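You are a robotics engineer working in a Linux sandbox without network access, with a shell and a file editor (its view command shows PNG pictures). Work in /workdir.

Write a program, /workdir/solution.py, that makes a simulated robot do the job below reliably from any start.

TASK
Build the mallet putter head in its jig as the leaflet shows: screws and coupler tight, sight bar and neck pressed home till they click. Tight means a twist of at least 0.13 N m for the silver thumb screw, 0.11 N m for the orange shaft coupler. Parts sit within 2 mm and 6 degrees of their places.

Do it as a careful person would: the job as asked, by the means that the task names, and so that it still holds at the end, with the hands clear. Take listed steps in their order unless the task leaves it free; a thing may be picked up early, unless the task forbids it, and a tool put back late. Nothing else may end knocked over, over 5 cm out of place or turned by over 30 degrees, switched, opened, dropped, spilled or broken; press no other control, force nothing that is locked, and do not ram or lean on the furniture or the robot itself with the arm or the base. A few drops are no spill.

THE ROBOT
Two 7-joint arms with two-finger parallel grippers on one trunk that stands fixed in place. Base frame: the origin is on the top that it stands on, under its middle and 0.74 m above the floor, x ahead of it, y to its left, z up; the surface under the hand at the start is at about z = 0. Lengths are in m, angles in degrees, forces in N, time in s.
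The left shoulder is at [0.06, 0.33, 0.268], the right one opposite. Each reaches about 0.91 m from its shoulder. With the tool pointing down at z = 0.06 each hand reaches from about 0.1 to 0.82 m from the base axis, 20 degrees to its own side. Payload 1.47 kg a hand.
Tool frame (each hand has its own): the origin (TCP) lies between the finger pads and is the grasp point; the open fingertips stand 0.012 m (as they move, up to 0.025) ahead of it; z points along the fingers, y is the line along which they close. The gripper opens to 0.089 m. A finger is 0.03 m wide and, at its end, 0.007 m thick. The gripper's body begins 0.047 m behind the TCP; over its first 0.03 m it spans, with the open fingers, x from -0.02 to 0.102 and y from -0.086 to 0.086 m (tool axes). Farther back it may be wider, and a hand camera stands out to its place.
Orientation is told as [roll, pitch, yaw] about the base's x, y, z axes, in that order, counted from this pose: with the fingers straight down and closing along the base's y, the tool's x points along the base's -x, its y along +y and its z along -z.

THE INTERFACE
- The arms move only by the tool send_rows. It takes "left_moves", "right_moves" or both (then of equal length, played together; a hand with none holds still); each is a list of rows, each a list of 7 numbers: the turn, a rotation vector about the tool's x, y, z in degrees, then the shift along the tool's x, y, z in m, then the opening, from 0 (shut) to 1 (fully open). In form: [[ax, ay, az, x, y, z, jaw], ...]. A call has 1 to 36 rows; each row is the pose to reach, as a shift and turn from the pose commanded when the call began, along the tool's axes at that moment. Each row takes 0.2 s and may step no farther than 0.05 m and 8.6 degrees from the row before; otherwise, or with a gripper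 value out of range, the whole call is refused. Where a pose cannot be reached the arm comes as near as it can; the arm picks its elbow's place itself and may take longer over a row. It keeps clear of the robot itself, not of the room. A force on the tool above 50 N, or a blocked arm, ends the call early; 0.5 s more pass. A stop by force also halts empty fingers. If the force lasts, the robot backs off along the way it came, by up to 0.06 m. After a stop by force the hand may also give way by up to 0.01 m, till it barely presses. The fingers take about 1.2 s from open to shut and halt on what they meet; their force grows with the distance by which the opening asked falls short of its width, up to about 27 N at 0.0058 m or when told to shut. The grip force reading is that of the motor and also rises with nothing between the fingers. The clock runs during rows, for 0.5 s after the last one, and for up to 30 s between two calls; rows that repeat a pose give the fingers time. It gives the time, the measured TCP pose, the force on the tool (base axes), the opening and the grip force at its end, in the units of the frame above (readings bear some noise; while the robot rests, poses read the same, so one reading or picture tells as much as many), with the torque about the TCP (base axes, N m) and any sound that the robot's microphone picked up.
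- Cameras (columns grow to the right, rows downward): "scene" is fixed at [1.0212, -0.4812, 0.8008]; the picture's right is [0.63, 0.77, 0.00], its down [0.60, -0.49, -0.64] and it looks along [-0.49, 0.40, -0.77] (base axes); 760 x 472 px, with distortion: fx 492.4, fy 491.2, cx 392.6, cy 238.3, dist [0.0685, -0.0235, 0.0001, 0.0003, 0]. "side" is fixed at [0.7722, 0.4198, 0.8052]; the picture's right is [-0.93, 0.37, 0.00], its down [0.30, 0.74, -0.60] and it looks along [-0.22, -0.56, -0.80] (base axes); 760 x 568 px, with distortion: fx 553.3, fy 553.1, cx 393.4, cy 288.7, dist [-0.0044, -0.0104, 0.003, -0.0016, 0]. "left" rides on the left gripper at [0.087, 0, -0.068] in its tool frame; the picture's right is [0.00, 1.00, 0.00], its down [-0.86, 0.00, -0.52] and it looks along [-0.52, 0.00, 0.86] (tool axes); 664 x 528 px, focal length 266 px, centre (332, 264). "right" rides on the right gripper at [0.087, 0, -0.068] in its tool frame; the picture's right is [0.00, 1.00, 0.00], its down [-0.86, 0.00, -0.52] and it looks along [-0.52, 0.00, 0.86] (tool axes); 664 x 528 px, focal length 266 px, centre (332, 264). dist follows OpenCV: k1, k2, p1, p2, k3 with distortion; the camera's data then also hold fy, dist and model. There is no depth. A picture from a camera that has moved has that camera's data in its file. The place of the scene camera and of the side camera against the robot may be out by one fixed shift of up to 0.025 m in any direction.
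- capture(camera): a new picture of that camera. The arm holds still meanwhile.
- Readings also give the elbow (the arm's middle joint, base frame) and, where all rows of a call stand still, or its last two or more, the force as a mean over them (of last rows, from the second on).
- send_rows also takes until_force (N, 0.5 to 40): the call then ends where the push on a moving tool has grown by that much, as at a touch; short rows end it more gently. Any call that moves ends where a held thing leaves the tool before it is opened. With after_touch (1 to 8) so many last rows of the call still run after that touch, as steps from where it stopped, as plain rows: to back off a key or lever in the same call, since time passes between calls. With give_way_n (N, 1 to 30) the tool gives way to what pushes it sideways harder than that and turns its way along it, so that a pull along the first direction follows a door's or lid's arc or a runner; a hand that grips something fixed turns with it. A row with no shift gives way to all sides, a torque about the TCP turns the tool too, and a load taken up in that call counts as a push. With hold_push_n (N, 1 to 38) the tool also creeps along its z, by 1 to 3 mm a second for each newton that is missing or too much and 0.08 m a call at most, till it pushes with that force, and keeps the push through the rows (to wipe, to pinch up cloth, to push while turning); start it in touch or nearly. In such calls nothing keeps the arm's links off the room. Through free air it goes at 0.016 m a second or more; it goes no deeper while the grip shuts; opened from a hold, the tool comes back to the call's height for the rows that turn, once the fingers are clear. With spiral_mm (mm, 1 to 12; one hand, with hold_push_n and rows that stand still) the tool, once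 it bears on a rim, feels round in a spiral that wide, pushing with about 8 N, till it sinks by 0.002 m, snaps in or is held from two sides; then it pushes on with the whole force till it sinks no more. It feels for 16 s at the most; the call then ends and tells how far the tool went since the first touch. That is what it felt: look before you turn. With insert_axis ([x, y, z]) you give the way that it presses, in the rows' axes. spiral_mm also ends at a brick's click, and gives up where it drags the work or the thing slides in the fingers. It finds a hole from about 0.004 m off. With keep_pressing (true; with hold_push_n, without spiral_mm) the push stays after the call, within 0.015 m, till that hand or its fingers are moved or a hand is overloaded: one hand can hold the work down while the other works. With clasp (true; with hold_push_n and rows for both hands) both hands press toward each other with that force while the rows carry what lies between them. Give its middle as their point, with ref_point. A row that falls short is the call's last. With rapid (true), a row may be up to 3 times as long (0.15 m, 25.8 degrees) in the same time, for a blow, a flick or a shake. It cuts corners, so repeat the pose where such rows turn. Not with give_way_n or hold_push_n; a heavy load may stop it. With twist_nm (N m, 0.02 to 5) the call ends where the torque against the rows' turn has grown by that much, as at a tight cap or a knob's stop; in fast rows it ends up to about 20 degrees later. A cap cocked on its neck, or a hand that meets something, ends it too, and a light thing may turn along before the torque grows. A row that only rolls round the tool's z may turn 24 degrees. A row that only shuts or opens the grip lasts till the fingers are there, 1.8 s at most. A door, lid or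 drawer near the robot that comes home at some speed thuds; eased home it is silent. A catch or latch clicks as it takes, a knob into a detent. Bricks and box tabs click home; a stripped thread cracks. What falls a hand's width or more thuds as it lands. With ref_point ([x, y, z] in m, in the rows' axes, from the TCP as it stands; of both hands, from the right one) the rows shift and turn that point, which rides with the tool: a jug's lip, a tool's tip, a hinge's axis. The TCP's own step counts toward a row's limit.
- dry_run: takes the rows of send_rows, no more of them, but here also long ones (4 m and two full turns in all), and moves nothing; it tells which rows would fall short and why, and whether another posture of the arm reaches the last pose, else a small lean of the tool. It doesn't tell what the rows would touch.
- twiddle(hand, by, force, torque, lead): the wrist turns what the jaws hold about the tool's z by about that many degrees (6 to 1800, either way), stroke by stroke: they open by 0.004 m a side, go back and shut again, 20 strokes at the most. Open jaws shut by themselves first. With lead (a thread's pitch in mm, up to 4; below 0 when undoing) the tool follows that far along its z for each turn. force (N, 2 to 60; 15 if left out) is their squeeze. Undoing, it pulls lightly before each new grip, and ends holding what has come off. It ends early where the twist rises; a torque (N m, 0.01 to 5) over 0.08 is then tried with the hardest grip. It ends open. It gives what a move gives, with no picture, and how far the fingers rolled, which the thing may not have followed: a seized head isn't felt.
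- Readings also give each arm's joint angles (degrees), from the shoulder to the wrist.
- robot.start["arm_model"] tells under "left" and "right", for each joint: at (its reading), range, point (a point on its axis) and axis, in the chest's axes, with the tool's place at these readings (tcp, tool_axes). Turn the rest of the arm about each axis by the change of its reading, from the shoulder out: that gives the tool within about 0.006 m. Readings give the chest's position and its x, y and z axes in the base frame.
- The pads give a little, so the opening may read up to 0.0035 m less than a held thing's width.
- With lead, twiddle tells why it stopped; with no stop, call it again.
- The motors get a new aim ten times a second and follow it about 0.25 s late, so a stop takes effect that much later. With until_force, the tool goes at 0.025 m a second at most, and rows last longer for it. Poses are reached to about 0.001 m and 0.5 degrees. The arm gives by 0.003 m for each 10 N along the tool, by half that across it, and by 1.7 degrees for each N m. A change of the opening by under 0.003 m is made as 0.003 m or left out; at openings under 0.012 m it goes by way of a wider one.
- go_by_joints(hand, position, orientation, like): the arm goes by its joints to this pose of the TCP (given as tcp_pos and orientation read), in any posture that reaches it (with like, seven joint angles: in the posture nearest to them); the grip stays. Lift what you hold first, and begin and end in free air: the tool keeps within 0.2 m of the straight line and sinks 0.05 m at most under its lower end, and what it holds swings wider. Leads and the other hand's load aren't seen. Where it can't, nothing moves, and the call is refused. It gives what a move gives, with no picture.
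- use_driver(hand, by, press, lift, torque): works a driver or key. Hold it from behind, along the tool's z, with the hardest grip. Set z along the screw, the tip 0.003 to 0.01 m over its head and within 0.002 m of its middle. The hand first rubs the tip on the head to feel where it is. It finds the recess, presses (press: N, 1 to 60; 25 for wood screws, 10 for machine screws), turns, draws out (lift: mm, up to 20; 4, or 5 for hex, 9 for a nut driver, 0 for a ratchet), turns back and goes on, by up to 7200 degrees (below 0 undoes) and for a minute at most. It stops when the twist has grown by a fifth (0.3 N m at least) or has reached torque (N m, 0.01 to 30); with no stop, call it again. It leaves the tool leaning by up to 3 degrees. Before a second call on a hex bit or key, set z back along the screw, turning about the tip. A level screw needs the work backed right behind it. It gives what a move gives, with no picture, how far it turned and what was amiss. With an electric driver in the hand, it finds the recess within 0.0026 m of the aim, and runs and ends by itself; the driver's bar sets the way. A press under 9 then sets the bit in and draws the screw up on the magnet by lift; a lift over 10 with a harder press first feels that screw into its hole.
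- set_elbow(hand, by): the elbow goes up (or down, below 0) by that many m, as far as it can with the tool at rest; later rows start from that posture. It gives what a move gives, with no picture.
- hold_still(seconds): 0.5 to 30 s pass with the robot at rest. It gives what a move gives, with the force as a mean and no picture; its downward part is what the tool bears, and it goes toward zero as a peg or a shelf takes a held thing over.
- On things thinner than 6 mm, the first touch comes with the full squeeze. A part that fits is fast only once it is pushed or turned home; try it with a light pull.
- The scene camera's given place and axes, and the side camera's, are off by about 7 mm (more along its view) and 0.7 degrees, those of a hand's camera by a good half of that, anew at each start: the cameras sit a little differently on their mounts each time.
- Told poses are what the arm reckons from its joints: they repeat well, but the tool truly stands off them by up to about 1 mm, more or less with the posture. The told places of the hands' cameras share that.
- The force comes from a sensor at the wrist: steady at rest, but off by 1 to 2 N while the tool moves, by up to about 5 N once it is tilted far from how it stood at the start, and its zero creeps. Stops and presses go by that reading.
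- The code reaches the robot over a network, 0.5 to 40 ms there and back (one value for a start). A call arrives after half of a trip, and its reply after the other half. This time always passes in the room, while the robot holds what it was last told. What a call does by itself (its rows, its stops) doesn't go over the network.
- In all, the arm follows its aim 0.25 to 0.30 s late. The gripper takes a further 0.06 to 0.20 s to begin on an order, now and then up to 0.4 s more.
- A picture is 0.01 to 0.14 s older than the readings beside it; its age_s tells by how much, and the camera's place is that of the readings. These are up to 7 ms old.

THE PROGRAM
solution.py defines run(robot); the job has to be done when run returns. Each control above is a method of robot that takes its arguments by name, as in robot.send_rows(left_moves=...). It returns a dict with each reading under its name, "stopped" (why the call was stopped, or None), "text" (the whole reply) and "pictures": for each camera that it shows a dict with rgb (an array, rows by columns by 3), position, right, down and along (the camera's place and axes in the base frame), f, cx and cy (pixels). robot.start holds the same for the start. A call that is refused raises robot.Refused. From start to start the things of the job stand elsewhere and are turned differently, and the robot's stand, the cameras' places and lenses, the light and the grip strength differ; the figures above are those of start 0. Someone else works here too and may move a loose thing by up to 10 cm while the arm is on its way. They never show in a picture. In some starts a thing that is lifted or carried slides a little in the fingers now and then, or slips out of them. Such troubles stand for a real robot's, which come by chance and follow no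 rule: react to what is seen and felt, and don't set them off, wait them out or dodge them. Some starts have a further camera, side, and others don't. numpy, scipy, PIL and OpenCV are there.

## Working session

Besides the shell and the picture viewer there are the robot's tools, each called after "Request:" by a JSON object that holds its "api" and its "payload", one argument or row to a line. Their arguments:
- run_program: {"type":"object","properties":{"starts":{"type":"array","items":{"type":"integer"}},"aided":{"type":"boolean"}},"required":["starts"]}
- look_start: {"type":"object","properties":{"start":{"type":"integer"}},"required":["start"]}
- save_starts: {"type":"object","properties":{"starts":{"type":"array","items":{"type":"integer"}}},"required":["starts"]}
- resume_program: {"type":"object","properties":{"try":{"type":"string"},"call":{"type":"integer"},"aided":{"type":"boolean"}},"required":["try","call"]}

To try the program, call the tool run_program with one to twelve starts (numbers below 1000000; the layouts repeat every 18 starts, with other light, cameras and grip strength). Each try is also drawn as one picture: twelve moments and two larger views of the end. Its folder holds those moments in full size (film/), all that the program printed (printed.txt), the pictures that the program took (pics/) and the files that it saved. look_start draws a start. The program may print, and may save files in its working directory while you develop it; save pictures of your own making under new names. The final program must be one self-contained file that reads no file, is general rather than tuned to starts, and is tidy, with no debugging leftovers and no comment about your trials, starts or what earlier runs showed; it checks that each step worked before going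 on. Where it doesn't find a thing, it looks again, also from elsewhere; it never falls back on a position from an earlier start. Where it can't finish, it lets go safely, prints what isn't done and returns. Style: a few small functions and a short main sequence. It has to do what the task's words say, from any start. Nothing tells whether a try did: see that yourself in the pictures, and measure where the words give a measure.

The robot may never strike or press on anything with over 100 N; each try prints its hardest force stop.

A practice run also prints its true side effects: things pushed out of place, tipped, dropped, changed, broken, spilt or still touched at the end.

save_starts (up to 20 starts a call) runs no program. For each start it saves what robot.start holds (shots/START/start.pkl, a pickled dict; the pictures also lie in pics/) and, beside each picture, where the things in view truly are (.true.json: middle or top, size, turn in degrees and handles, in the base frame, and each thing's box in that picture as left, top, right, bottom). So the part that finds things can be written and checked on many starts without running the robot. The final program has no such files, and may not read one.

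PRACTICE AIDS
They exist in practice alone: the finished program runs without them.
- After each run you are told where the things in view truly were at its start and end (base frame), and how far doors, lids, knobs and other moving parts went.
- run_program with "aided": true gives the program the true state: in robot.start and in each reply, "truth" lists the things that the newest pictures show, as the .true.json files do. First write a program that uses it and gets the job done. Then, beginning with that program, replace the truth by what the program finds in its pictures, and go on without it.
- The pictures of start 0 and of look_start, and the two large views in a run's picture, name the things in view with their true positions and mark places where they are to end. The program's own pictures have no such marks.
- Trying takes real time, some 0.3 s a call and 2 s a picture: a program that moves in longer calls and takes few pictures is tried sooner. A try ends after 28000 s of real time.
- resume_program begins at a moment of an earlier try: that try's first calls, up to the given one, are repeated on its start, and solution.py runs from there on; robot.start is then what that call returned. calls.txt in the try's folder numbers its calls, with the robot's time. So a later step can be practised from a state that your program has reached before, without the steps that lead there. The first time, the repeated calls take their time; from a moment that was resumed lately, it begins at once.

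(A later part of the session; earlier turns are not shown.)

```bash
cd /workdir; cat src/a_head.py src/b_shape.py src/c_models.py src/c_things.py
```

```text
"""Builds the mallet putter head in its jig.

Every thing has a small solid model whose edges are fitted to the hand cameras' pictures. A part that lies on its
side or upside down is turned by passing it from hand to hand. Lengths are in mm, angles in degrees, and poses are
4 x 4 matrices in the base frame unless a name says otherwise.
"""
import collections
import contextlib
import copy
import functools
import itertools
import operator
import re

import cv2
import numpy as np
from scipy.spatial.transform import Rotation

inv, norm, first = np.linalg.inv, np.linalg.norm, operator.itemgetter(0)


class Failed(Exception):
    """A step that did not work."""


class Lost(Failed):
    """A part that is nowhere to be seen."""


# ---------------------------------------------------------------------------------------------------------- poses

def pose(at=(0, 0, 0), turn=(0, 0, 0)):
    """The pose with this origin and rotation vector."""
    T = np.eye(4)
    T[:3, :3] = cv2.Rodrigues(np.radians(np.array(turn, float)))[0]
    T[:3, 3] = at
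    return T


def shift(x=0.0, y=0.0, z=0.0):
    return pose((x, y, z))


def spin(x=0.0, y=0.0, z=0.0):
    return pose(turn=(x, y, z))


def turn_of(T):
    return Rotation.from_matrix(T[:3, :3]).as_rotvec(degrees=True)


def turn_between(A, B):
    return norm(turn_of(inv(A) @ B))


def moved(T, points):
    return points @ T[:3, :3].T + T[:3, 3]


def placed(T, at):
    """The same orientation with its origin somewhere else."""
    T = T.copy()
    T[:3, 3] = at
    return T


def unit(v):
    return v / (norm(v, axis=-1, keepdims=True) + 1e-12)


def angle(a, b):
    return np.degrees(np.arccos(np.clip(unit(np.asarray(a, float)) @ unit(np.asarray(b, float)), -1, 1)))


def levelled(T):
    """The pose turned by the least angle that brings one of its axes upright."""
    up = max((*T[:3, :3].T, *-T[:3, :3].T), key=lambda axis: axis[2])
    return placed(pose(turn=unit(np.cross(up, Z)) * angle(up, Z)) @ T, T[:3, 3])


AS_IS, DOWN, (X, Y, Z) = np.eye(4), spin(y=180), np.eye(3)


# --------------------------------------------------------------------------------------------------------- shapes

def disc(diameter, x=0.0, y=0.0):
    a = np.radians(np.arange(0, 360, 9))
    return np.c_[x + diameter / 2 * np.cos(a), y + diameter / 2 * np.sin(a)]


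def rect(x0, x1, y0, y1):
    return np.array([(x0, y0), (x1, y0), (x1, y1), (x0, y1)], float)


def box(length, width, x=0.0, y=0.0):
    return rect(x - length / 2, x + length / 2, y - width / 2, y + width / 2)


def rounded(outline, radius):
    """An anticlockwise outline with its outer corners rounded."""
    outline, points = np.array(outline, float), []
    for a, b, c in zip(np.roll(outline, 1, 0), outline, np.roll(outline, -1, 0)):
        start = np.arctan2(*(b - a)[::-1]) - np.pi / 2
        sweep = (np.arctan2(*(c - b)[::-1]) - np.pi / 2 - start) % (2 * np.pi)
        arc = start + np.linspace(0, sweep, 7)
        centre = b - radius / np.cos(sweep / 2) * np.array([np.cos(arc[3]), np.sin(arc[3])])
        points += list(centre + radius * np.c_[np.cos(arc), np.sin(arc)]) if sweep < np.pi else [b]
    return np.array(points)


def prism_edges(outline, z0, z1, step):
    """Samples of an upright prism's edges as rows of point, direction, two face normals and a 'smooth' flag."""
    rows, up = [], np.array([0, 0, 1.0])
    corners = np.c_[outline, np.zeros(len(outline))]
    sides = np.roll(corners, -1, 0) - corners
    normals = np.cross(unit(sides), up)
    ends = np.cumsum(norm(sides, axis=1))
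    for s in np.arange(step / 2, ends[-1], step):
        k = np.searchsorted(ends, s)
        point = corners[k] + sides[k] - unit(sides[k]) * (ends[k] - s)
        rows += [[*(point + up * z), *unit(sides[k]), *normals[k], *(up * way), 0] for z, way in ((z0, -1), (z1, 1))]
    count = int((z1 - z0) / step + 0.5)
    for corner, before, after in zip(corners, np.roll(normals, 1, 0), normals):
        for z in z0 + (np.arange(count) + 0.5) * (z1 - z0) / max(count, 1):
            rows.append([*(corner + up * z), *up, *before, *after, before @ after > 0.9])
    return np.array(rows)


def line(start, end, normal):
    """Edge samples of a line that is drawn on a flat face."""
    along = np.subtract(end, start)
    points = np.linspace(start, end, int(norm(along) / 1.5))
    return [[*point, *unit(along), *normal, *normal, 0, *normal] for point in points]


def ring(diameter, z):
    """Edge samples of a line that runs round a cylinder."""
    return [[x * diameter / 2, y * diameter / 2, z, -y, x, 0, x, y, 0, x, y, 0, 0, x, y, 0] for x, y in disc(2)]


class Shape:
    """Upright prisms (outline, z0, z1) less the cuts, with lines marked on them and bevelled edges."""
    CELL = 0.5

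    def __init__(self, solids, cuts=(), marks=(), step=1.5, matched=60, bevel=0.0):
        corners = np.array([(*p, z) for outline, *zs in solids for p in outline for z in zs])
        self.low, self.high = corners.min(0), corners.max(0)
        self.centre, self.radius = (self.low + self.high) / 2, norm(self.high - self.low) / 2
        self.corners, self.matched = corners, matched
        self.cells = np.zeros(np.ceil((self.high - self.low) / self.CELL).astype(int) + 4, bool)
        for fill, prisms in ((True, solids), (False, cuts)):
            for prism in prisms:
                self._paint(fill, *prism)
        rows = [self._real_edges(prism_edges(*prism, step)) for prism in (*solids, *cuts)]
        rows = np.vstack(rows + list(marks))
        self.points, self.along, self.face1, self.face2, self.smooth, self.out = np.split(rows, [3, 6, 9, 12, 13], 1)
        self.smooth = self.smooth[:, 0] > 0
        self.lifted = self.points + 0.5 * self.out
        self.points -= 0.7 * bevel * self.out * ((self.face1 * self.out).sum(1, keepdims=True) < 0.9)
        inner = self.cells.copy()
        for axis, way in itertools.product(range(3), (-1, 1)):
            inner &= np.roll(self.cells, way, axis)
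        skin = (np.argwhere(self.cells & ~inner) - 1.5) * self.CELL + self.low
        skin = skin[np.unique(np.floor(skin / 1.5) @ [1e6, 1e3, 1], return_index=True)[1]]
        self.skin = np.vstack([skin, self.points[~self.smooth]])

    def _paint(self, fill, outline, z0, z1):
        mask = np.zeros((self.cells.shape[0] * 4, self.cells.shape[1] * 4), np.uint8)
        cv2.fillPoly(mask, [np.int32(((outline - self.low[:2]) / self.CELL + 2) * 4)[:, ::-1].copy()], 1)
        k0, k1 = (max(round((z - self.low[2]) / self.CELL) + 2, 0) for z in (z0, z1))
        self.cells[mask[2::4, 2::4] > 0, k0:k1] = fill

    def _real_edges(self, rows):
        """Keeps the samples that lie on an edge of the whole solid, and adds the direction in which air lies."""
        point, _, a, b, smooth = np.split(rows, [3, 6, 9, 12], 1)
        ways = np.array([a + b, a - b, b - a, -a - b])
        free = ~self.holds(point + 0.8 * ways)
        out = (ways * free[..., None]).sum(0)
        real = np.where(smooth[:, 0] > 0, free[0] & ~free[3], free.sum(0) % 2 == 1)
        return np.c_[rows, np.where(smooth > 0, a, unit(out))][real]

    def holds(self, points):
        index = np.clip((points - self.low) / self.CELL + 2, 0, np.array(self.cells.shape) - 1).astype(int)
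        return self.cells[index[..., 0], index[..., 1], index[..., 2]]

    def hides(self, points, eye):
        """Which of these points the solid hides from the eye, all in the shape's own frame."""
        ways = unit(eye - points)
        nearest = ((self.centre - points) * ways).sum(1)
        test = np.flatnonzero(norm(points + ways * nearest[:, None] - self.centre, axis=1) < self.radius)
        enter = np.maximum(nearest[test] - self.radius, 0)
        steps = enter[:, None] + np.linspace(0.15, 1, 20) ** 2 * min(2 * self.radius, 80)
        hidden = np.zeros(len(points), bool)
        hidden[test] = self.holds(points[test, None] + ways[test, None] * steps[..., None]).any(1)
        return hidden

    def seen_from(self, eye):
        """The indices of the edge samples that show from a point of the shape's own frame."""
        ways = eye - self.points
        front1, front2 = (ways * self.face1).sum(1) > 0, (ways * self.face2).sum(1) > 0
        index = np.flatnonzero(np.where(self.smooth, front1 != front2, (unit(ways) * self.out).sum(1) > -0.7))
        return index[~self.hides(self.lifted[index], eye)]

    @functools.cache
    def few_seen(self, way):
        """A fixed number of the edge samples that show from this direction."""
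        index = self.seen_from(self.centre + 250 * unit(np.array(way)))
        return index[np.linspace(0, len(index) - 1, self.matched).astype(int)]

# The jig's frame lies on the table under its middle, with x toward the putter's face.
TOP = 31
HEAD = [(40, -54), (40, 54), (-9.7, 54), (-46, 31.1), (-46, -31.1), (-9.7, -54)]
BLUE_POCKETS, GOLD_POCKETS = ((-31, -17), (-31, 17)), ((12, -40), (12, 40))
SCREW_HOLES, PINS = ((-13, -35), (-13, 35)), ((-40.6, 0), (31, -43))
JIG = Shape([(rounded(rect(-69.9, 69.9, -84.9, 84.9), 8), 0, 10.4), (rounded(rect(-58, 58, -69, 69), 5), 10.4, 20),
             (rounded(HEAD, 5) * 0.997, 20, TOP), *((disc(3.6, *at), TOP, 35) for at in PINS)],
            [*((disc(17.5, *at), 14, TOP) for at in BLUE_POCKETS + GOLD_POCKETS),
             *((disc(5.6, *at), 14, TOP) for at in SCREW_HOLES), (rect(40, 60, -32, 32), 10.4, 20),
             (rect(22.55, 28.95, -29.9, 29.9), 14, TOP), (rect(31.3, 37.8, -29.9, 29.9), 14, TOP),
             (rect(37, 41, -25.1, 25.1), 14, TOP), (rect(26.3, 35.7, 37.3, 48.7), 14, TOP)], step=2,
            matched=150)

WEIGHT_BOARD = Shape([(box(169.4, 269.4), 0, 9), (box(89.5, 89.5, -20, -40), 9, 13.5),
                      *((box(55, 7.5, -32.7, y), 9, 16) for y in (42, 92)),
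                      *((box(20.5, 73.5, 56.4, y), 9, 13) for y in (-45, 45))],
                     [*((box(9.6, 60, 56.4, y), 9, 13) for y in (-45, 45)),
                      *((disc(17.5, x, y), 9, 13.5) for x in (-45, 5) for y in (-65, -15))], step=2, matched=120)
NECK_BOARD = Shape([(box(149.3, 199.3), 0, 9), *((box(24, 24, x, -70), 9, 20) for x in (-30, 40)),
                    (box(28, 28, -40), 9, 24), (box(40, 6.5, 40), 9, 14),
                    *((disc(7, x, 65), 9, 21) for x in (-34.5, 41))],
                   [(box(9.4, 11.4, -40), 10, 24), *((disc(5.6, x, -70), 10, 20) for x in (-30, 40))],
                   step=2, matched=120)

# A part's frame lies in its underside, with the jig's axes when the part is in its place.
INSERT = Shape([(box(5, 58), 0, 16), (rect(2.5, 5.5, -24.4, 24.4), 0, 16)], bevel=0.15)
DAMPER = Shape([(box(5, 58), 0, 16)], bevel=0.2)
WEIGHT = Shape([(disc(15.8), 0, 16)], step=1, bevel=0.9)
CROWN = Shape([(rounded(HEAD, 5) * 0.998, 0, 3.8), (rect(-28, 16, -5.8, 5.8), 3.8, 12)], matched=80, bevel=0.3,
              cuts=[(rect(22.4, 45, 33.4, 60), 0, 3.8), *((disc(6, *at), 0, 3.8) for at in SCREW_HOLES + PINS)])
SCREW = Shape([(disc(4.5), 0, 9), (disc(9.6), 9, 18.4), (disc(19.4), 18.4, 26.5)], step=1, matched=80, bevel=0.6)
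BAR = Shape([(rounded(box(50, 18), 1.5), 0, 12)], [(box(45, 12.6), 0, 9)], matched=80, bevel=0.3,
            marks=[*(line((-22, y, 12), (22, y, 12), Z) for y in (-0.9, 0.9)),
                   *(line((-24, y, 9), (24, y, 9), y / 9 * Y) for y in (-9, 9))])
NECK = Shape([(box(8, 10), 0, 13), (box(11.5, 13.4), 13, 38), (rect(-5.75, 18.4, -6.7, 6.7), 38, 46),
              (disc(14.6, 12), 46, 50.6), (disc(8.6, 12), 50.6, 69), (disc(7.9, 12), 69, 79)], step=1, matched=80)
FERRULE = Shape([(disc(14.6), 0, 18)], [(disc(9.8), 0, 18)], step=1, bevel=0.45,
                marks=[ring(14.6, z) for z in (3.6, 14.4)])
COUPLER = Shape([(disc(19), 0, 17.7), (disc(14.2), 17.7, 33.7)], [(disc(8.6), 22, 33.7)], step=1, matched=80, bevel=0.3)

# The open fingers as their own camera sees them, in the tool's frame turned about its x.
FINGERS = Shape([(rounded(rect(-half, half, back, tip), 2.5), *sorted((side * y0, side * y1))) for side in (-1, 1)
                 for half, back, tip, y0, y1 in ((14.6, -26.5, 10.1, 44.75, 46.7), (16, -6.9, 10.4, 46.7, 51.4))],
                step=0.7)
OPEN = 88.7
MOUNT = placed(spin(y=-31.15) @ spin(z=90), (87, 0, -68))


def fingertip(opening):
    """How far the fingertips stand ahead of the TCP."""
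    return np.sqrt(55 ** 2 - (opening / 2 - 9) ** 2) - 29.7


@functools.cache
def gripper_boxes(opening, shut=OPEN):
    """The gripper as boxes in the tool's frame: fingers on their way to shut, links, body, wrist and camera."""
    y, inner, tip = opening / 2, min(opening, shut) / 2, fingertip(min(opening, shut))
    finger = [[(-15.5, inner, tip - 18), (15.5, y + 7, tip)], [(-15.5, inner, tip - 40), (15.5, y + 9, tip - 18)],
              [(-17, y + 3, tip - 58), (17, y + 22, tip - 36)], [(-12, y, -80), (12, 0.45 * y + 66, tip - 54)]]
    mirrored = [[(x0, -y1, z0), (x1, -y0, z1)] for (x0, y0, z0), (x1, y1, z1) in finger]
    body = [[(-26, -52, -80), (26, 52, -47)], [(-58, -52, -160), (60, 52, -76)], [(-55, -55, -300), (55, 55, -150)],
            [(55, -22, -112), (112, 22, -56)]]
    return np.array(finger + mirrored + body, float)



# --------------------------------------------------------------------------------------------------------- things

# A look is the middle and the spread of log(red / green), log(green / blue) and log(brightness) against the table's,
# and the quality of fit that counts as a find for that material.
Look = collections.namedtuple('Look', 'colour spread enough')
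BLUE, GOLD = Look((-0.7, -0.6, -0.7), (0.4, 0.4, 1.5), 0.55), Look((0.22, 0.9, -0.5), (0.25, 0.4, 1.5), 0.55)
RED, ORANGE = Look((0.83, 0.12, -0.8), (0.35, 0.2, 1.5), 0.55), Look((0.75, 0.62, -0.6), (0.3, 0.3, 1.5), 0.47)
GREEN, BLACK = Look((-0.5, 0.27, -1), (0.3, 0.25, 1.5), 0.47), Look((0.03, 0.1, -1.3), (0.2, 0.4, 0.6), 0.47)
WHITE, SILVER = Look((0, 0, 0.3), (0.12, 0.13, 0.6), 0.57), Look((0, 0.02, -0.2), (0.12, 0.15, 0.8), 0.55)
SHINY, IVORY = Look((0.04, 0.07, -0.25), (0.14, 0.18, 0.8), 0.42), Look((0.01, 0.02, 0.1), (0.13, 0.15, 0.9), 0.56)
WOOD, GREY = Look((0.12, 0.21, 0), (0.1, 0.09, 1), 0.44), Look((0.05, 0.08, -0.8), (0.12, 0.17, 0.4), 0.38)
ROLLS = [spin(z=a) for a in range(0, 360, 15)]
ROLLS_AND_FLIPS = ROLLS + [roll @ spin(y=180) for roll in ROLLS]


def leaning(rests, axis, leans=(0, 15)):
    return [pose(turn=axis * lean) @ rest for lean in leans for rest in rests]


def tipped(by, step):
    return [pose(turn=by * spin(z=a)[:3, 0]) for a in range(0, 360, step)]


class Thing:
    """Something on the table. T is its pose, or None while that is not known; 'near' is where to look for it first."""
    holds = tumbles = ()

    def __init__(self, name, shape, look, rests=(AS_IS,)):
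        self.name, self.shape, self.look, self.rests, self.T, self.near = name, shape, look, rests, None, None

    @property
    def skin(self):
        return moved(self.T, self.shape.skin)

    @property
    def centre(self):
        return moved(self.T, self.shape.centre)

    def lose(self, near):
        self.T, self.near = None, near

    def nearness(self, places):
        """1 where a lost thing is expected, falling toward 0 far from there."""
        if self.T is not None or self.near is None:
            return 1
        return 1 / (1 + (np.maximum(norm(places[..., :2] - self.near[:2], axis=-1) - 120, 0) / 70) ** 3)


class Part(Thing):
    """A loose thing that goes to a seat on its base.

    A hold is (closing axis, width, point between the pads); only the first one lets a hand put the part in.
    The part meets the rim of its seat at the height 'rim' above it and slides down to the height 'catch'. From there
    it is pressed till it clicks, or turned to a torque if it has one. Then it is 'home'.
    Once it has been lost, it may lie in one of its 'tumbles' as well as in one of its usual 'rests'.
    """
    tumbles = leaning([spin(y=a) for a in range(0, 360, 30)], X, (0, 20, -20))

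    def __init__(self, name, shape, look, rests, symmetries, holds, base, seat, rim, catch=0.0, torque=0.0):
        super().__init__(name, shape, look, rests)
        self.symmetries = [pose(shape.centre) @ turn @ pose(-shape.centre) for turn in symmetries]
        self.holds, self.base, self.offset, self.rim, self.catch, self.torque = holds, base, seat, rim, catch, torque
        self.home, self.jammed, self.misses = False, False, collections.Counter()

    @property
    def seat(self):
        return self.base.T @ pose(self.offset)

    @property
    def height(self):
        """How far the part stands above its place; infinite unless it has entered its seat."""
        if self.T is None:
            return np.inf
        x, y, z = moved(inv(self.seat), self.centre) - self.shape.centre
        askew = min(turn_between(self.seat, self.T @ symmetry) for symmetry in self.symmetries)
        return z if np.hypot(x, y) < 3 and askew < 13 and z < max(self.rim - 2, self.catch + 2) else np.inf


def make_things():
    """The jig, the two boards, and the parts in the leaflet's order."""
    jig = Thing('jig', JIG, SILVER)
    round_rests, half_turn = (AS_IS, spin(y=90)), (AS_IS, spin(z=180))
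    insert = Part('face insert', INSERT, WHITE, leaning((*round_rests, spin(y=-90)), X, (0, 15, -15)), [AS_IS],
                  [(X, 8, (1.5, 0, 13)), (Y, 58, (0, 0, 8)), (Z, 16, (0, 0, 8))], jig, (34.55, 0, 15), 16)
    damper = Part('damper', DAMPER, RED, leaning(round_rests, X), half_turn,
                  [(X, 5, (0, 0, 13)), (Y, 58, (0, 0, 8)), (Z, 16, (0, 0, 8))], jig, (25.75, 0, 15), 16)
    weights = [Part(name, WEIGHT, look, round_rests, ROLLS_AND_FLIPS, [(Y, 16, (0, 0, 13)), (Z, 16, (0, 0, 8))],
                    jig, (*at, 15), 16)
               for name, look, pockets in (('blue weight', BLUE, BLUE_POCKETS), ('gold weight', GOLD, GOLD_POCKETS))
               for at in pockets]
    crown = Part('crown', CROWN, GREEN, [AS_IS, *tipped(11, 45)], [AS_IS], [(Y, 12, (-4, 0, 10))], jig, (0, 0, TOP), 4)
    crown.tumbles = tipped(21, 30) + tipped(31, 24)
    screws = [Part('thumb screw', SCREW, SHINY, [spin(y=a) for a in (0, 67, 97, 180)], ROLLS,
                   [(Y, 19.4, (0, 0, 22.3)), (Y, 9.6, (0, 0, 12)), (Z, 26.5, (0, 0, 13.2))],
                   jig, (*at, 26), 9, 5.5, 0.13)
              for at in SCREW_HOLES]
    bar = Part('sight bar', BAR, IVORY, leaning((AS_IS, spin(x=90), spin(x=180)), Y), half_turn,
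               [(Y, 18, (0, 0, 8)), (X, 50, (0, 0, 6)), (Z, 12, (0, 0, 6))], crown, (-6, 0, 4), 8, 2)
    neck = Part('neck', NECK, GREY, (AS_IS, spin(x=90), spin(x=-90)), [AS_IS],
                [(Y, 13.6, (-3, 0, 39)), (X, 11.5, (0, 0, 20)), (Y, 13.4, (0, 0, 20))], jig, (31, 43, 18.3), 13, 2)
    ferrule = Part('ferrule', FERRULE, BLACK, round_rests, ROLLS_AND_FLIPS,
                   [(Y, 14.6, (0, 0, 14)), (Z, 18, (0, 0, 9))], neck, (12, 0, 50.6), 28.4)
    coupler = Part('coupler', COUPLER, ORANGE, [spin(y=a) for a in (0, 73, 90, 105, 180)], ROLLS,
                   [(Y, 19, (0, 0, 15)), (Y, 19, (0, 0, 4)), (Y, 14.2, (0, 0, 26)), (Z, 33.7, (0, 0, 16.8))],
                   neck, (12, 0, 68.6), 10.4, 5.5, 0.11)
    return [jig, Thing('weight board', WEIGHT_BOARD, WOOD), Thing('neck board', NECK_BOARD, WOOD),
            insert, damper, *weights, crown, *screws, bar, neck, ferrule, coupler]
```

```bash
cd /workdir; cat src/d_vision.py src/e_hand.py
```

```text
# --------------------------------------------------------------------------------------------------------- seeing

FAINT, BEHIND = 160, 385
TABLE = np.stack(np.meshgrid(np.arange(260, 740, 4), np.arange(-660, 660, 4), (7, 16, 24, 50), indexing='ij'), -1)


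class Picture:
    """A hand camera's picture, with the tool's pose and the grippers that may stand in the way."""

    def __init__(self, data, tool, mount, grippers=(), white=170):
        self.tool, self.mount, self.grippers, self.white = tool, mount, grippers, white
        self.f, self.centre = data['f'], np.array([data['cx'], data['cy']]) - 0.5
        rgb = cv2.GaussianBlur(data['rgb'].astype(np.float32), (0, 0), 0.7)
        self.rgb, self.size = rgb.astype(np.uint8), np.array(rgb.shape[1::-1])
        tone = rgb / (0.5 * cv2.GaussianBlur(rgb.mean(2), (0, 0), 3)[..., None] + 60)
        self.gx, self.gy = (cv2.Sobel(tone, cv2.CV_32F, *way, scale=1000).astype(np.int16) for way in ((1, 0), (0, 1)))
        self.noise = float(np.median(norm(self.gx[:300:2, ::2], axis=2)))

    @property
    def camera(self):
        return self.tool @ self.mount

    def pixels(self, points):
        """Where points of the camera's frame show."""
        return points[..., :2] / np.maximum(points[..., 2:], 1) * self.f + self.centre

    def covers(self, points):
        """Which points of the base frame lie in the picture with no gripper in front of them."""
        pixels = self.pixels(moved(inv(self.camera), points))
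        seen = ((pixels > 3) & (pixels < self.size - 4)).all(1)
        for tool, boxes in self.grippers:
            seen &= ~boxes_hide(boxes, moved(inv(tool), points), moved(inv(tool), self.camera[:3, 3]))
        return seen

    def colours(self, points):
        """The colours at points of the base frame, given in shape (rows, columns, 3)."""
        return sample(self.rgb, self.pixels(moved(inv(self.camera), points))).astype(np.float32)

    def relative_to(self, T):
        """The same picture with T in place of the base frame."""
        picture = copy.copy(self)
        picture.tool, picture.grippers = inv(T) @ self.tool, [(inv(T) @ tool, boxes) for tool, boxes in self.grippers]
        return picture

    def outline(self, shape, in_camera, others=()):
        """The shape's visible edge samples: their indices, pixels and normals in the picture."""
        index = shape.seen_from(inv(in_camera)[:3, 3])
        world = moved(self.camera @ in_camera, shape.lifted[index])
        keep = self.covers(world)
        for other, T in others:
            keep &= ~other.hides(moved(inv(T), world), moved(inv(T), self.camera[:3, 3]))
        index = index[keep]
        points = moved(in_camera, shape.points[index])
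        pixels = self.pixels(points)
        along = self.pixels(points + shape.along[index] @ in_camera[:3, :3].T) - pixels
        keep = norm(along, axis=1) * points[:, 2] / self.f > 0.3
        return index[keep], pixels[keep], unit(along[keep]) @ [[0, 1], [-1, 0]]

    def edge_maps(self):
        """For each of eight directions, how near a clear edge across it lies to each pixel (0 to 255)."""
        gx, gy = self.gx.astype(np.float32), self.gy.astype(np.float32)
        xx, yy, xy = (np.einsum('ijk,ijk->ij', a, b) for a, b in ((gx, gx), (gy, gy), (gx, gy)))
        strength = np.maximum(np.sqrt(xx + yy) - 2 * self.noise, 0)
        direction = np.round(np.arctan2(2 * xy, xx - yy) * 4 / np.pi).astype(int) % 8
        clear = 255 * strength / (strength + 2 * FAINT)
        maps = [cv2.dilate(clear * (direction == k), np.ones((3, 3))) for k in range(8)]
        maps = [np.maximum(maps[k], 0.7 * np.maximum(maps[k - 1], maps[k - 7])) for k in range(8)]
        return np.uint8([np.maximum(cv2.blur(m, (3, 3)) - 0.5 * cv2.blur(m, (21, 21)), 0) for m in maps])

    def table(self):
        """The pixels of the grid of points over the table, and which of them show."""
        seen = np.array([self.covers(row) for row in TABLE.reshape(len(TABLE), -1, 3)])
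        points = moved(inv(self.camera), TABLE.reshape(*seen.shape, 3))
        return self.pixels(points).astype(np.float32), seen & (norm(points, axis=2) < 1.7 * self.camera[2, 3])

    def table_colour(self):
        colours = sample(self.rgb, self.table[0])[self.table[1]].astype(float)
        warmth = (colours[:, 0] - colours[:, 2]) / (colours.sum(1) + 1)
        return np.median(colours[warmth < np.median(warmth)], 0)

    def likeness(self, look, rgb):
        """How well these pixels of the picture agree with the colour of a look (0 to 1)."""
        mix = np.float32([[1, 0, 1 / 3], [-1, 1, 1 / 3], [0, -1, 1 / 3]])
        off = (np.log(rgb / np.float32(self.white) + 0.08) @ mix - np.float32(look.colour)) / np.float32(look.spread)
        return np.exp(-np.einsum('ijk,ijk->ij', off, off))

    def explain(self, thing):
        """Takes the edges of a thing that has been found out of the search for the others."""
        _, pixels, normals = self.outline(thing.shape, inv(self.camera) @ thing.T)
        directions = np.round(np.arctan2(normals[:, 1], normals[:, 0]) * 8 / np.pi)
        for k, edges in enumerate(self.edge_maps):
            columns, rows = np.int32(np.round(pixels[(directions - k + 2) % 8 < 5])).T
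            mask = np.zeros_like(edges)
            mask[rows, columns] = 1
            edges[cv2.dilate(mask, np.ones((5, 5))) > 0] //= 3

    def mask_leaflet(self, earlier):
        """Paints out what is unchanged behind the work since an earlier picture from the same pose."""
        lens = np.array([[self.f, 0, self.centre[0]], [0, self.f, self.centre[1]], [0, 0, 1]])
        turn = lens @ self.camera[:3, :3].T @ earlier.camera[:3, :3] @ inv(lens)
        old, near = cv2.warpPerspective(earlier.rgb, turn, tuple(self.size)), np.ones((5, 5))
        old = cv2.convertScaleAbs(old, alpha=np.median(self.rgb / (old + 0.5)))
        change = np.maximum(cv2.subtract(self.rgb, cv2.dilate(old, near)), cv2.subtract(cv2.erode(old, near), self.rgb))
        same = cv2.dilate(cv2.blur(change.max(2), (3, 3)), np.ones((11, 11))) < 12
        rays = np.insert(np.indices(self.size).T, 2, 1, axis=2) @ (self.camera[:3, :3] @ inv(lens)).T
        behind = self.camera[0, 3] + rays[..., 0] * self.camera[2, 3] / np.maximum(-rays[..., 2], 0.01) < BEHIND
        self.edge_maps[:, same & behind] //= 3
        self.rgb[same & behind] = 255, 0, 255

    def edge_strength(self, pixels, normals):
        """How sharply the colour changes across the given normals, at pixels of shape (samples, offsets, 2)."""
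        gx, gy = (sample(g, pixels) for g in (self.gx, self.gy))
        nx, ny = normals[:, None, None, 0], normals[:, None, None, 1]
        across, along = norm(gx * nx + gy * ny, axis=2), norm(gy * nx - gx * ny, axis=2)
        return np.maximum(across - along - self.noise, 0)

    def match(self, shape, poses, offsets):
        """A quick score of the shape's edges for each of the poses (rows), shifted by each offset (columns)."""
        T = inv(self.camera) @ poses
        R, at = T[:, :3, :3], T[:, None, :3, 3]
        index = np.array([shape.few_seen(tuple(way)) for way in np.round(4 * unit((-at @ R)[:, 0] - shape.centre))])
        points = shape.points[index] @ R.transpose(0, 2, 1) + at
        pixels = self.pixels(points)
        along = self.pixels(points + shape.along[index] @ R.transpose(0, 2, 1)) - pixels
        direction = np.round(np.arctan2(along[..., 1], along[..., 0]) * 8 / np.pi + 4).astype(int) % 8
        middle = points.mean((0, 1))
        shifts = self.pixels(middle + offsets @ self.camera[:3, :3]) - self.pixels(middle)
        width, height = self.size
        shown = ((pixels > 0) & (pixels < self.size - 1)).all(2)
        cells = np.intp(np.round(pixels) @ [1, width] + direction * width * height)
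        steps = np.intp(np.round(shifts) @ [1, width])
        sums = [self.edge_maps.take(row[keep, None] + steps, mode='clip').sum(0, dtype=np.int32)
                for row, keep in zip(cells, shown)]
        return np.array(sums) / (255 * shape.matched)

    def nearest_edges(self, pixels, normals, reach):
        """For each sample, how far along its normal the best edge lies and how clear it is (0 to 1)."""
        if not len(pixels):
            return np.zeros((2, 0))
        offsets = np.arange(-reach - 1, reach + 1.1, 0.5)
        strength = self.edge_strength(pixels[:, None] + normals[:, None] * offsets[:, None], normals)
        before, middle, after = strength[:, :-2], strength[:, 1:-1], strength[:, 2:]
        clear = middle / (middle + FAINT) * ((middle >= before) & (middle > after))
        best = np.arange(len(pixels)), np.argmax(clear * np.exp(-(offsets[1:-1] / reach) ** 2), 1)
        fine = (before[best] - after[best]) / (2 * (before + after - 2 * middle)[best] - 1e-9)
        return offsets[1:-1][best[1]] + 0.5 * np.clip(fine, -1, 1), clear[best]


def sample(image, pixels):
    pixels = pixels.astype(np.float32)
    return cv2.remap(image, pixels[..., 0], pixels[..., 1], cv2.INTER_LINEAR)


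def boxes_hide(boxes, points, eye):
    """Which points lie behind one of the boxes (rows of low and high corner), seen from the eye."""
    ways = (eye - points)[:, None] + 1e-9
    a, b = (boxes[:, 0] - points[:, None]) / ways, (boxes[:, 1] - points[:, None]) / ways
    enter, leave = np.minimum(a, b).max(2), np.maximum(a, b).min(2)
    return ((enter < leave) & (leave > 0.02) & (leave < 0.9)).any(1)


def adjust(sights, spread, reaches=(6, 4, 3, 2, 1.5, 1.5)):
    """Fits parameters, each zero give or take its spread, so that shapes' edges fall on the pictures' edges.

    sights(x) lists (picture, shape, the shape's pose in the camera's frame, the things that may hide it).
    Returns the parameters and the share of the edges that was found, for each sight.
    """
    spread = np.array(spread, float)
    x, nudge = np.zeros(len(spread)), np.eye(len(spread)) * 0.01
    for reach in reaches:
        nudged = [sights(x + d) for d in nudge]
        slopes, misses, weights = [], [], []
        for k, (picture, shape, T, others) in enumerate(sights(x)):
            index, pixels, normals = picture.outline(shape, T, others)
            miss, clear = picture.nearest_edges(pixels, normals, reach)
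            ends = np.array([picture.pixels(moved(s[k][2], shape.points[index])) for s in nudged])
            slopes.append(((ends - pixels) * normals).sum(2).T * 100)
            misses.append(miss)
            weights.append(clear)
        J, miss, clear = np.vstack(slopes), np.concatenate(misses), np.concatenate(weights)
        step = np.zeros(len(x))
        for scale in (1, 0.5, 0.3, 0.3):
            weight = clear / (1 + ((miss - J @ step) / (scale * reach)) ** 2) ** 2 / reach ** 2
            step = np.linalg.solve(J.T * weight @ J + np.diag(spread ** -2), J.T * weight @ miss - x / spread ** 2)
        x = x + step
    found = [clear * np.exp(-((miss - J @ step) / 0.9) ** 2) for J, miss, clear in zip(slopes, misses, weights)]
    return x, found


# --------------------------------------------------------------------------------------------------------- moving

# From the shoulder to the wrist. The left upper arm bulges toward the leaflet and must not come down as far.
REACH = {'left': 660, 'right': 715}


def upright(at, yaw):
    """The tool's pose with the fingers straight down."""
    return pose(at, (0, 0, yaw)) @ DOWN


def lean_and_yaw(T):
    """Splits a tool's orientation into a yaw with the fingers down, followed by a lean (a rotation vector)."""
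    lean = unit(np.cross((0, 0, -1), T[:3, 2])) * angle((0, 0, -1), T[:3, 2])
    flat = pose(turn=-lean) @ T @ DOWN
    return lean, np.degrees(np.arctan2(flat[1, 0], flat[0, 0]))


def wrap(degrees, middle=0.0):
    return (degrees - middle + 180) % 360 - 180 + middle


class Hand:
    """One arm with its gripper and camera; 'error' is how far the arm's own reckoning of the TCP is out."""

    def __init__(self, robot, name):
        self.robot, self.name, self.side = robot, name, 1 if name == 'left' else -1
        self.shoulder, self.reach = np.array([60, 330 * self.side, 268]), REACH[name]
        self.mount, self.error, self.white, self.opening, self.other = MOUNT, np.zeros(3), 170, OPEN, None
        self.yaw, self.part, self.grip, self.clicked = 180 + 90 * self.side, None, None, False
        self.read(robot.start)

    def read(self, reply):
        self.reply = reply
        self.T = np.eye(4)
        self.T[:3, :3] = Rotation.from_euler('xyz', reply[f'{self.name}_orientation'], degrees=True).as_matrix()
        self.T = self.aim = placed(self.T @ DOWN, np.multiply(reply[f'{self.name}_tcp_pos'], 1000) - self.error)
        self.width = reply[f'{self.name}_grip_width'] * 1000
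        self.joints = reply[f'{self.name}_joint angles']
        self.clicked |= bool(re.search('heard:.*(snap|click)', reply.get('text', '')))
        return reply

    def arm(self, T):
        """The way from the shoulder to the wrist."""
        return moved(T, np.array([0, 0, -247])) - self.shoulder

    def heading(self, T):
        """The arm's direction; the wrist's range of yaw begins and ends there."""
        return np.degrees(np.arctan2(*self.arm(T)[1::-1]))

    def can_reach(self, T):
        return 280 < norm(self.arm(T)) < self.reach and abs(wrap(lean_and_yaw(T)[1] - self.heading(T) - 180)) < 160

    def is_at(self, T):
        return norm(self.T[:3, 3] - T[:3, 3]) < 4 and turn_between(T, self.T) < 4

    def is_twisted(self):
        """Whether the arm has drifted far from its natural posture."""
        return max(abs(self.joints[0] + self.side * self.heading(self.T)), abs(self.joints[2])) > 50

    def within_reach(self, T):
        """The pose, drawn toward the shoulder if it is too far out."""
        way = self.arm(T)
        excess = max(norm(way[:2]) - np.sqrt((self.reach - 3) ** 2 - way[2] ** 2), 0)
        return shift(*-excess * unit(way[:2])) @ T

    def path(self, goals, step):
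        """The poses, a row apart, on straight lines through the goals, with the wrist kept inside its range."""
        lean, yaw = lean_and_yaw(self.aim)
        last = np.r_[self.aim[:3, 3], lean, wrap(yaw, self.heading(self.T) + 180 + self.side * self.joints[6])]
        for goal in goals:
            lean, yaw = lean_and_yaw(goal)
            near = abs(wrap(yaw - last[6])) < 25
            end = np.r_[goal[:3, 3], lean, wrap(yaw, last[6] if near else self.heading(goal) + 180)]
            change = end - last
            count = int(max(norm(change[:3]), 5.6 * (norm(change[3:6]) + abs(change[6]))) / step) + 1
            for k in *range(1, count + 1), count:
                x = last + change * k / count
                yield pose(x[:3], x[3:6]) @ spin(z=x[6]) @ DOWN
            last = end

    def move(self, *goals, opening=None, step=45, **options):
        """Moves through the goals, if any, while the fingers go to the opening. Returns why it stopped early.

        Toward the leaflet it feels its way.
        """
        if goals and not options and rear(goals[-1]) < 370:
            options = {'until_force': 8}
        self.opening = self.opening if opening is None else min(opening, OPEN)
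        poses = list(self.path(goals or [self.aim], step))
        for start in range(0, len(poses), 36):
            batch = [inv(self.aim) @ T for T in poses[start:start + 36]]
            rows = np.array([[*turn_of(T), *T[:3, 3] / 1000, self.opening / OPEN] for T in batch]).tolist()
            aim = self.aim @ batch[-1]
            if self.read(self.robot.send_rows(**{f'{self.name}_moves': rows}, **options))['stopped']:
                break
            miss = inv(aim) @ self.T
            if norm(miss[:3, 3]) < 1:
                self.aim = aim @ pose(miss[:3, 3] / 3, turn_of(miss) / 3)
        if self.part and self.width < 1.5:
            part, self.part = self.part, None
            part.lose(self.T[:3, 3])
            raise Failed(f'the {part.name} slipped out of the fingers')
        return self.reply['stopped']

    def push(self, force, **options):
        """Presses straight down with this force."""
        down = (-self.T[2, :3]).tolist()
        self.move(*[self.aim] * 4, hold_push_n=force, **options, **({'insert_axis': down} if options else {}))

    def twiddle(self, by):
        """Runs down the thread that is between the fingers. Returns why it stopped early."""
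        return self.read(self.robot.twiddle(hand=self.name, by=by, force=15, lead=0.8))['stopped']

    def wrench(self, torque):
        """Gives what lies between the open fingers one slow stroke. Returns whether the twist rose to the torque."""
        start, opening = self.aim, self.opening
        self.move(opening=0)
        stopped = self.move(self.aim @ spin(z=45), step=8, twist_nm=torque)
        self.move(opening=opening)
        self.move(start)
        return 'torque' in (stopped or '')

    def swing(self, T):
        """Goes to a pose in free air by the joints, which brings the elbow back to its natural place."""
        heading = self.heading(T)
        like = [-self.side * heading, 0, 0, 110, 0, 70, self.side * wrap(lean_and_yaw(T)[1] - heading - 180)]
        orientation = Rotation.from_matrix((T @ DOWN)[:3, :3]).as_euler('xyz', degrees=True)
        self.read(self.robot.go_by_joints(hand=self.name, position=((T[:3, 3] + self.error) / 1000).tolist(),
                                          orientation=orientation.tolist(), like=np.array(like).tolist()))

    def look(self):
        data = self.robot.capture(camera=self.name)['pictures'][self.name]
        grippers = [(self.T, gripper_boxes(round(self.width))[:-1]),
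                    (self.other.T, gripper_boxes(round(self.other.width)))]
        return Picture(data, self.T, self.mount, grippers, self.white)
```

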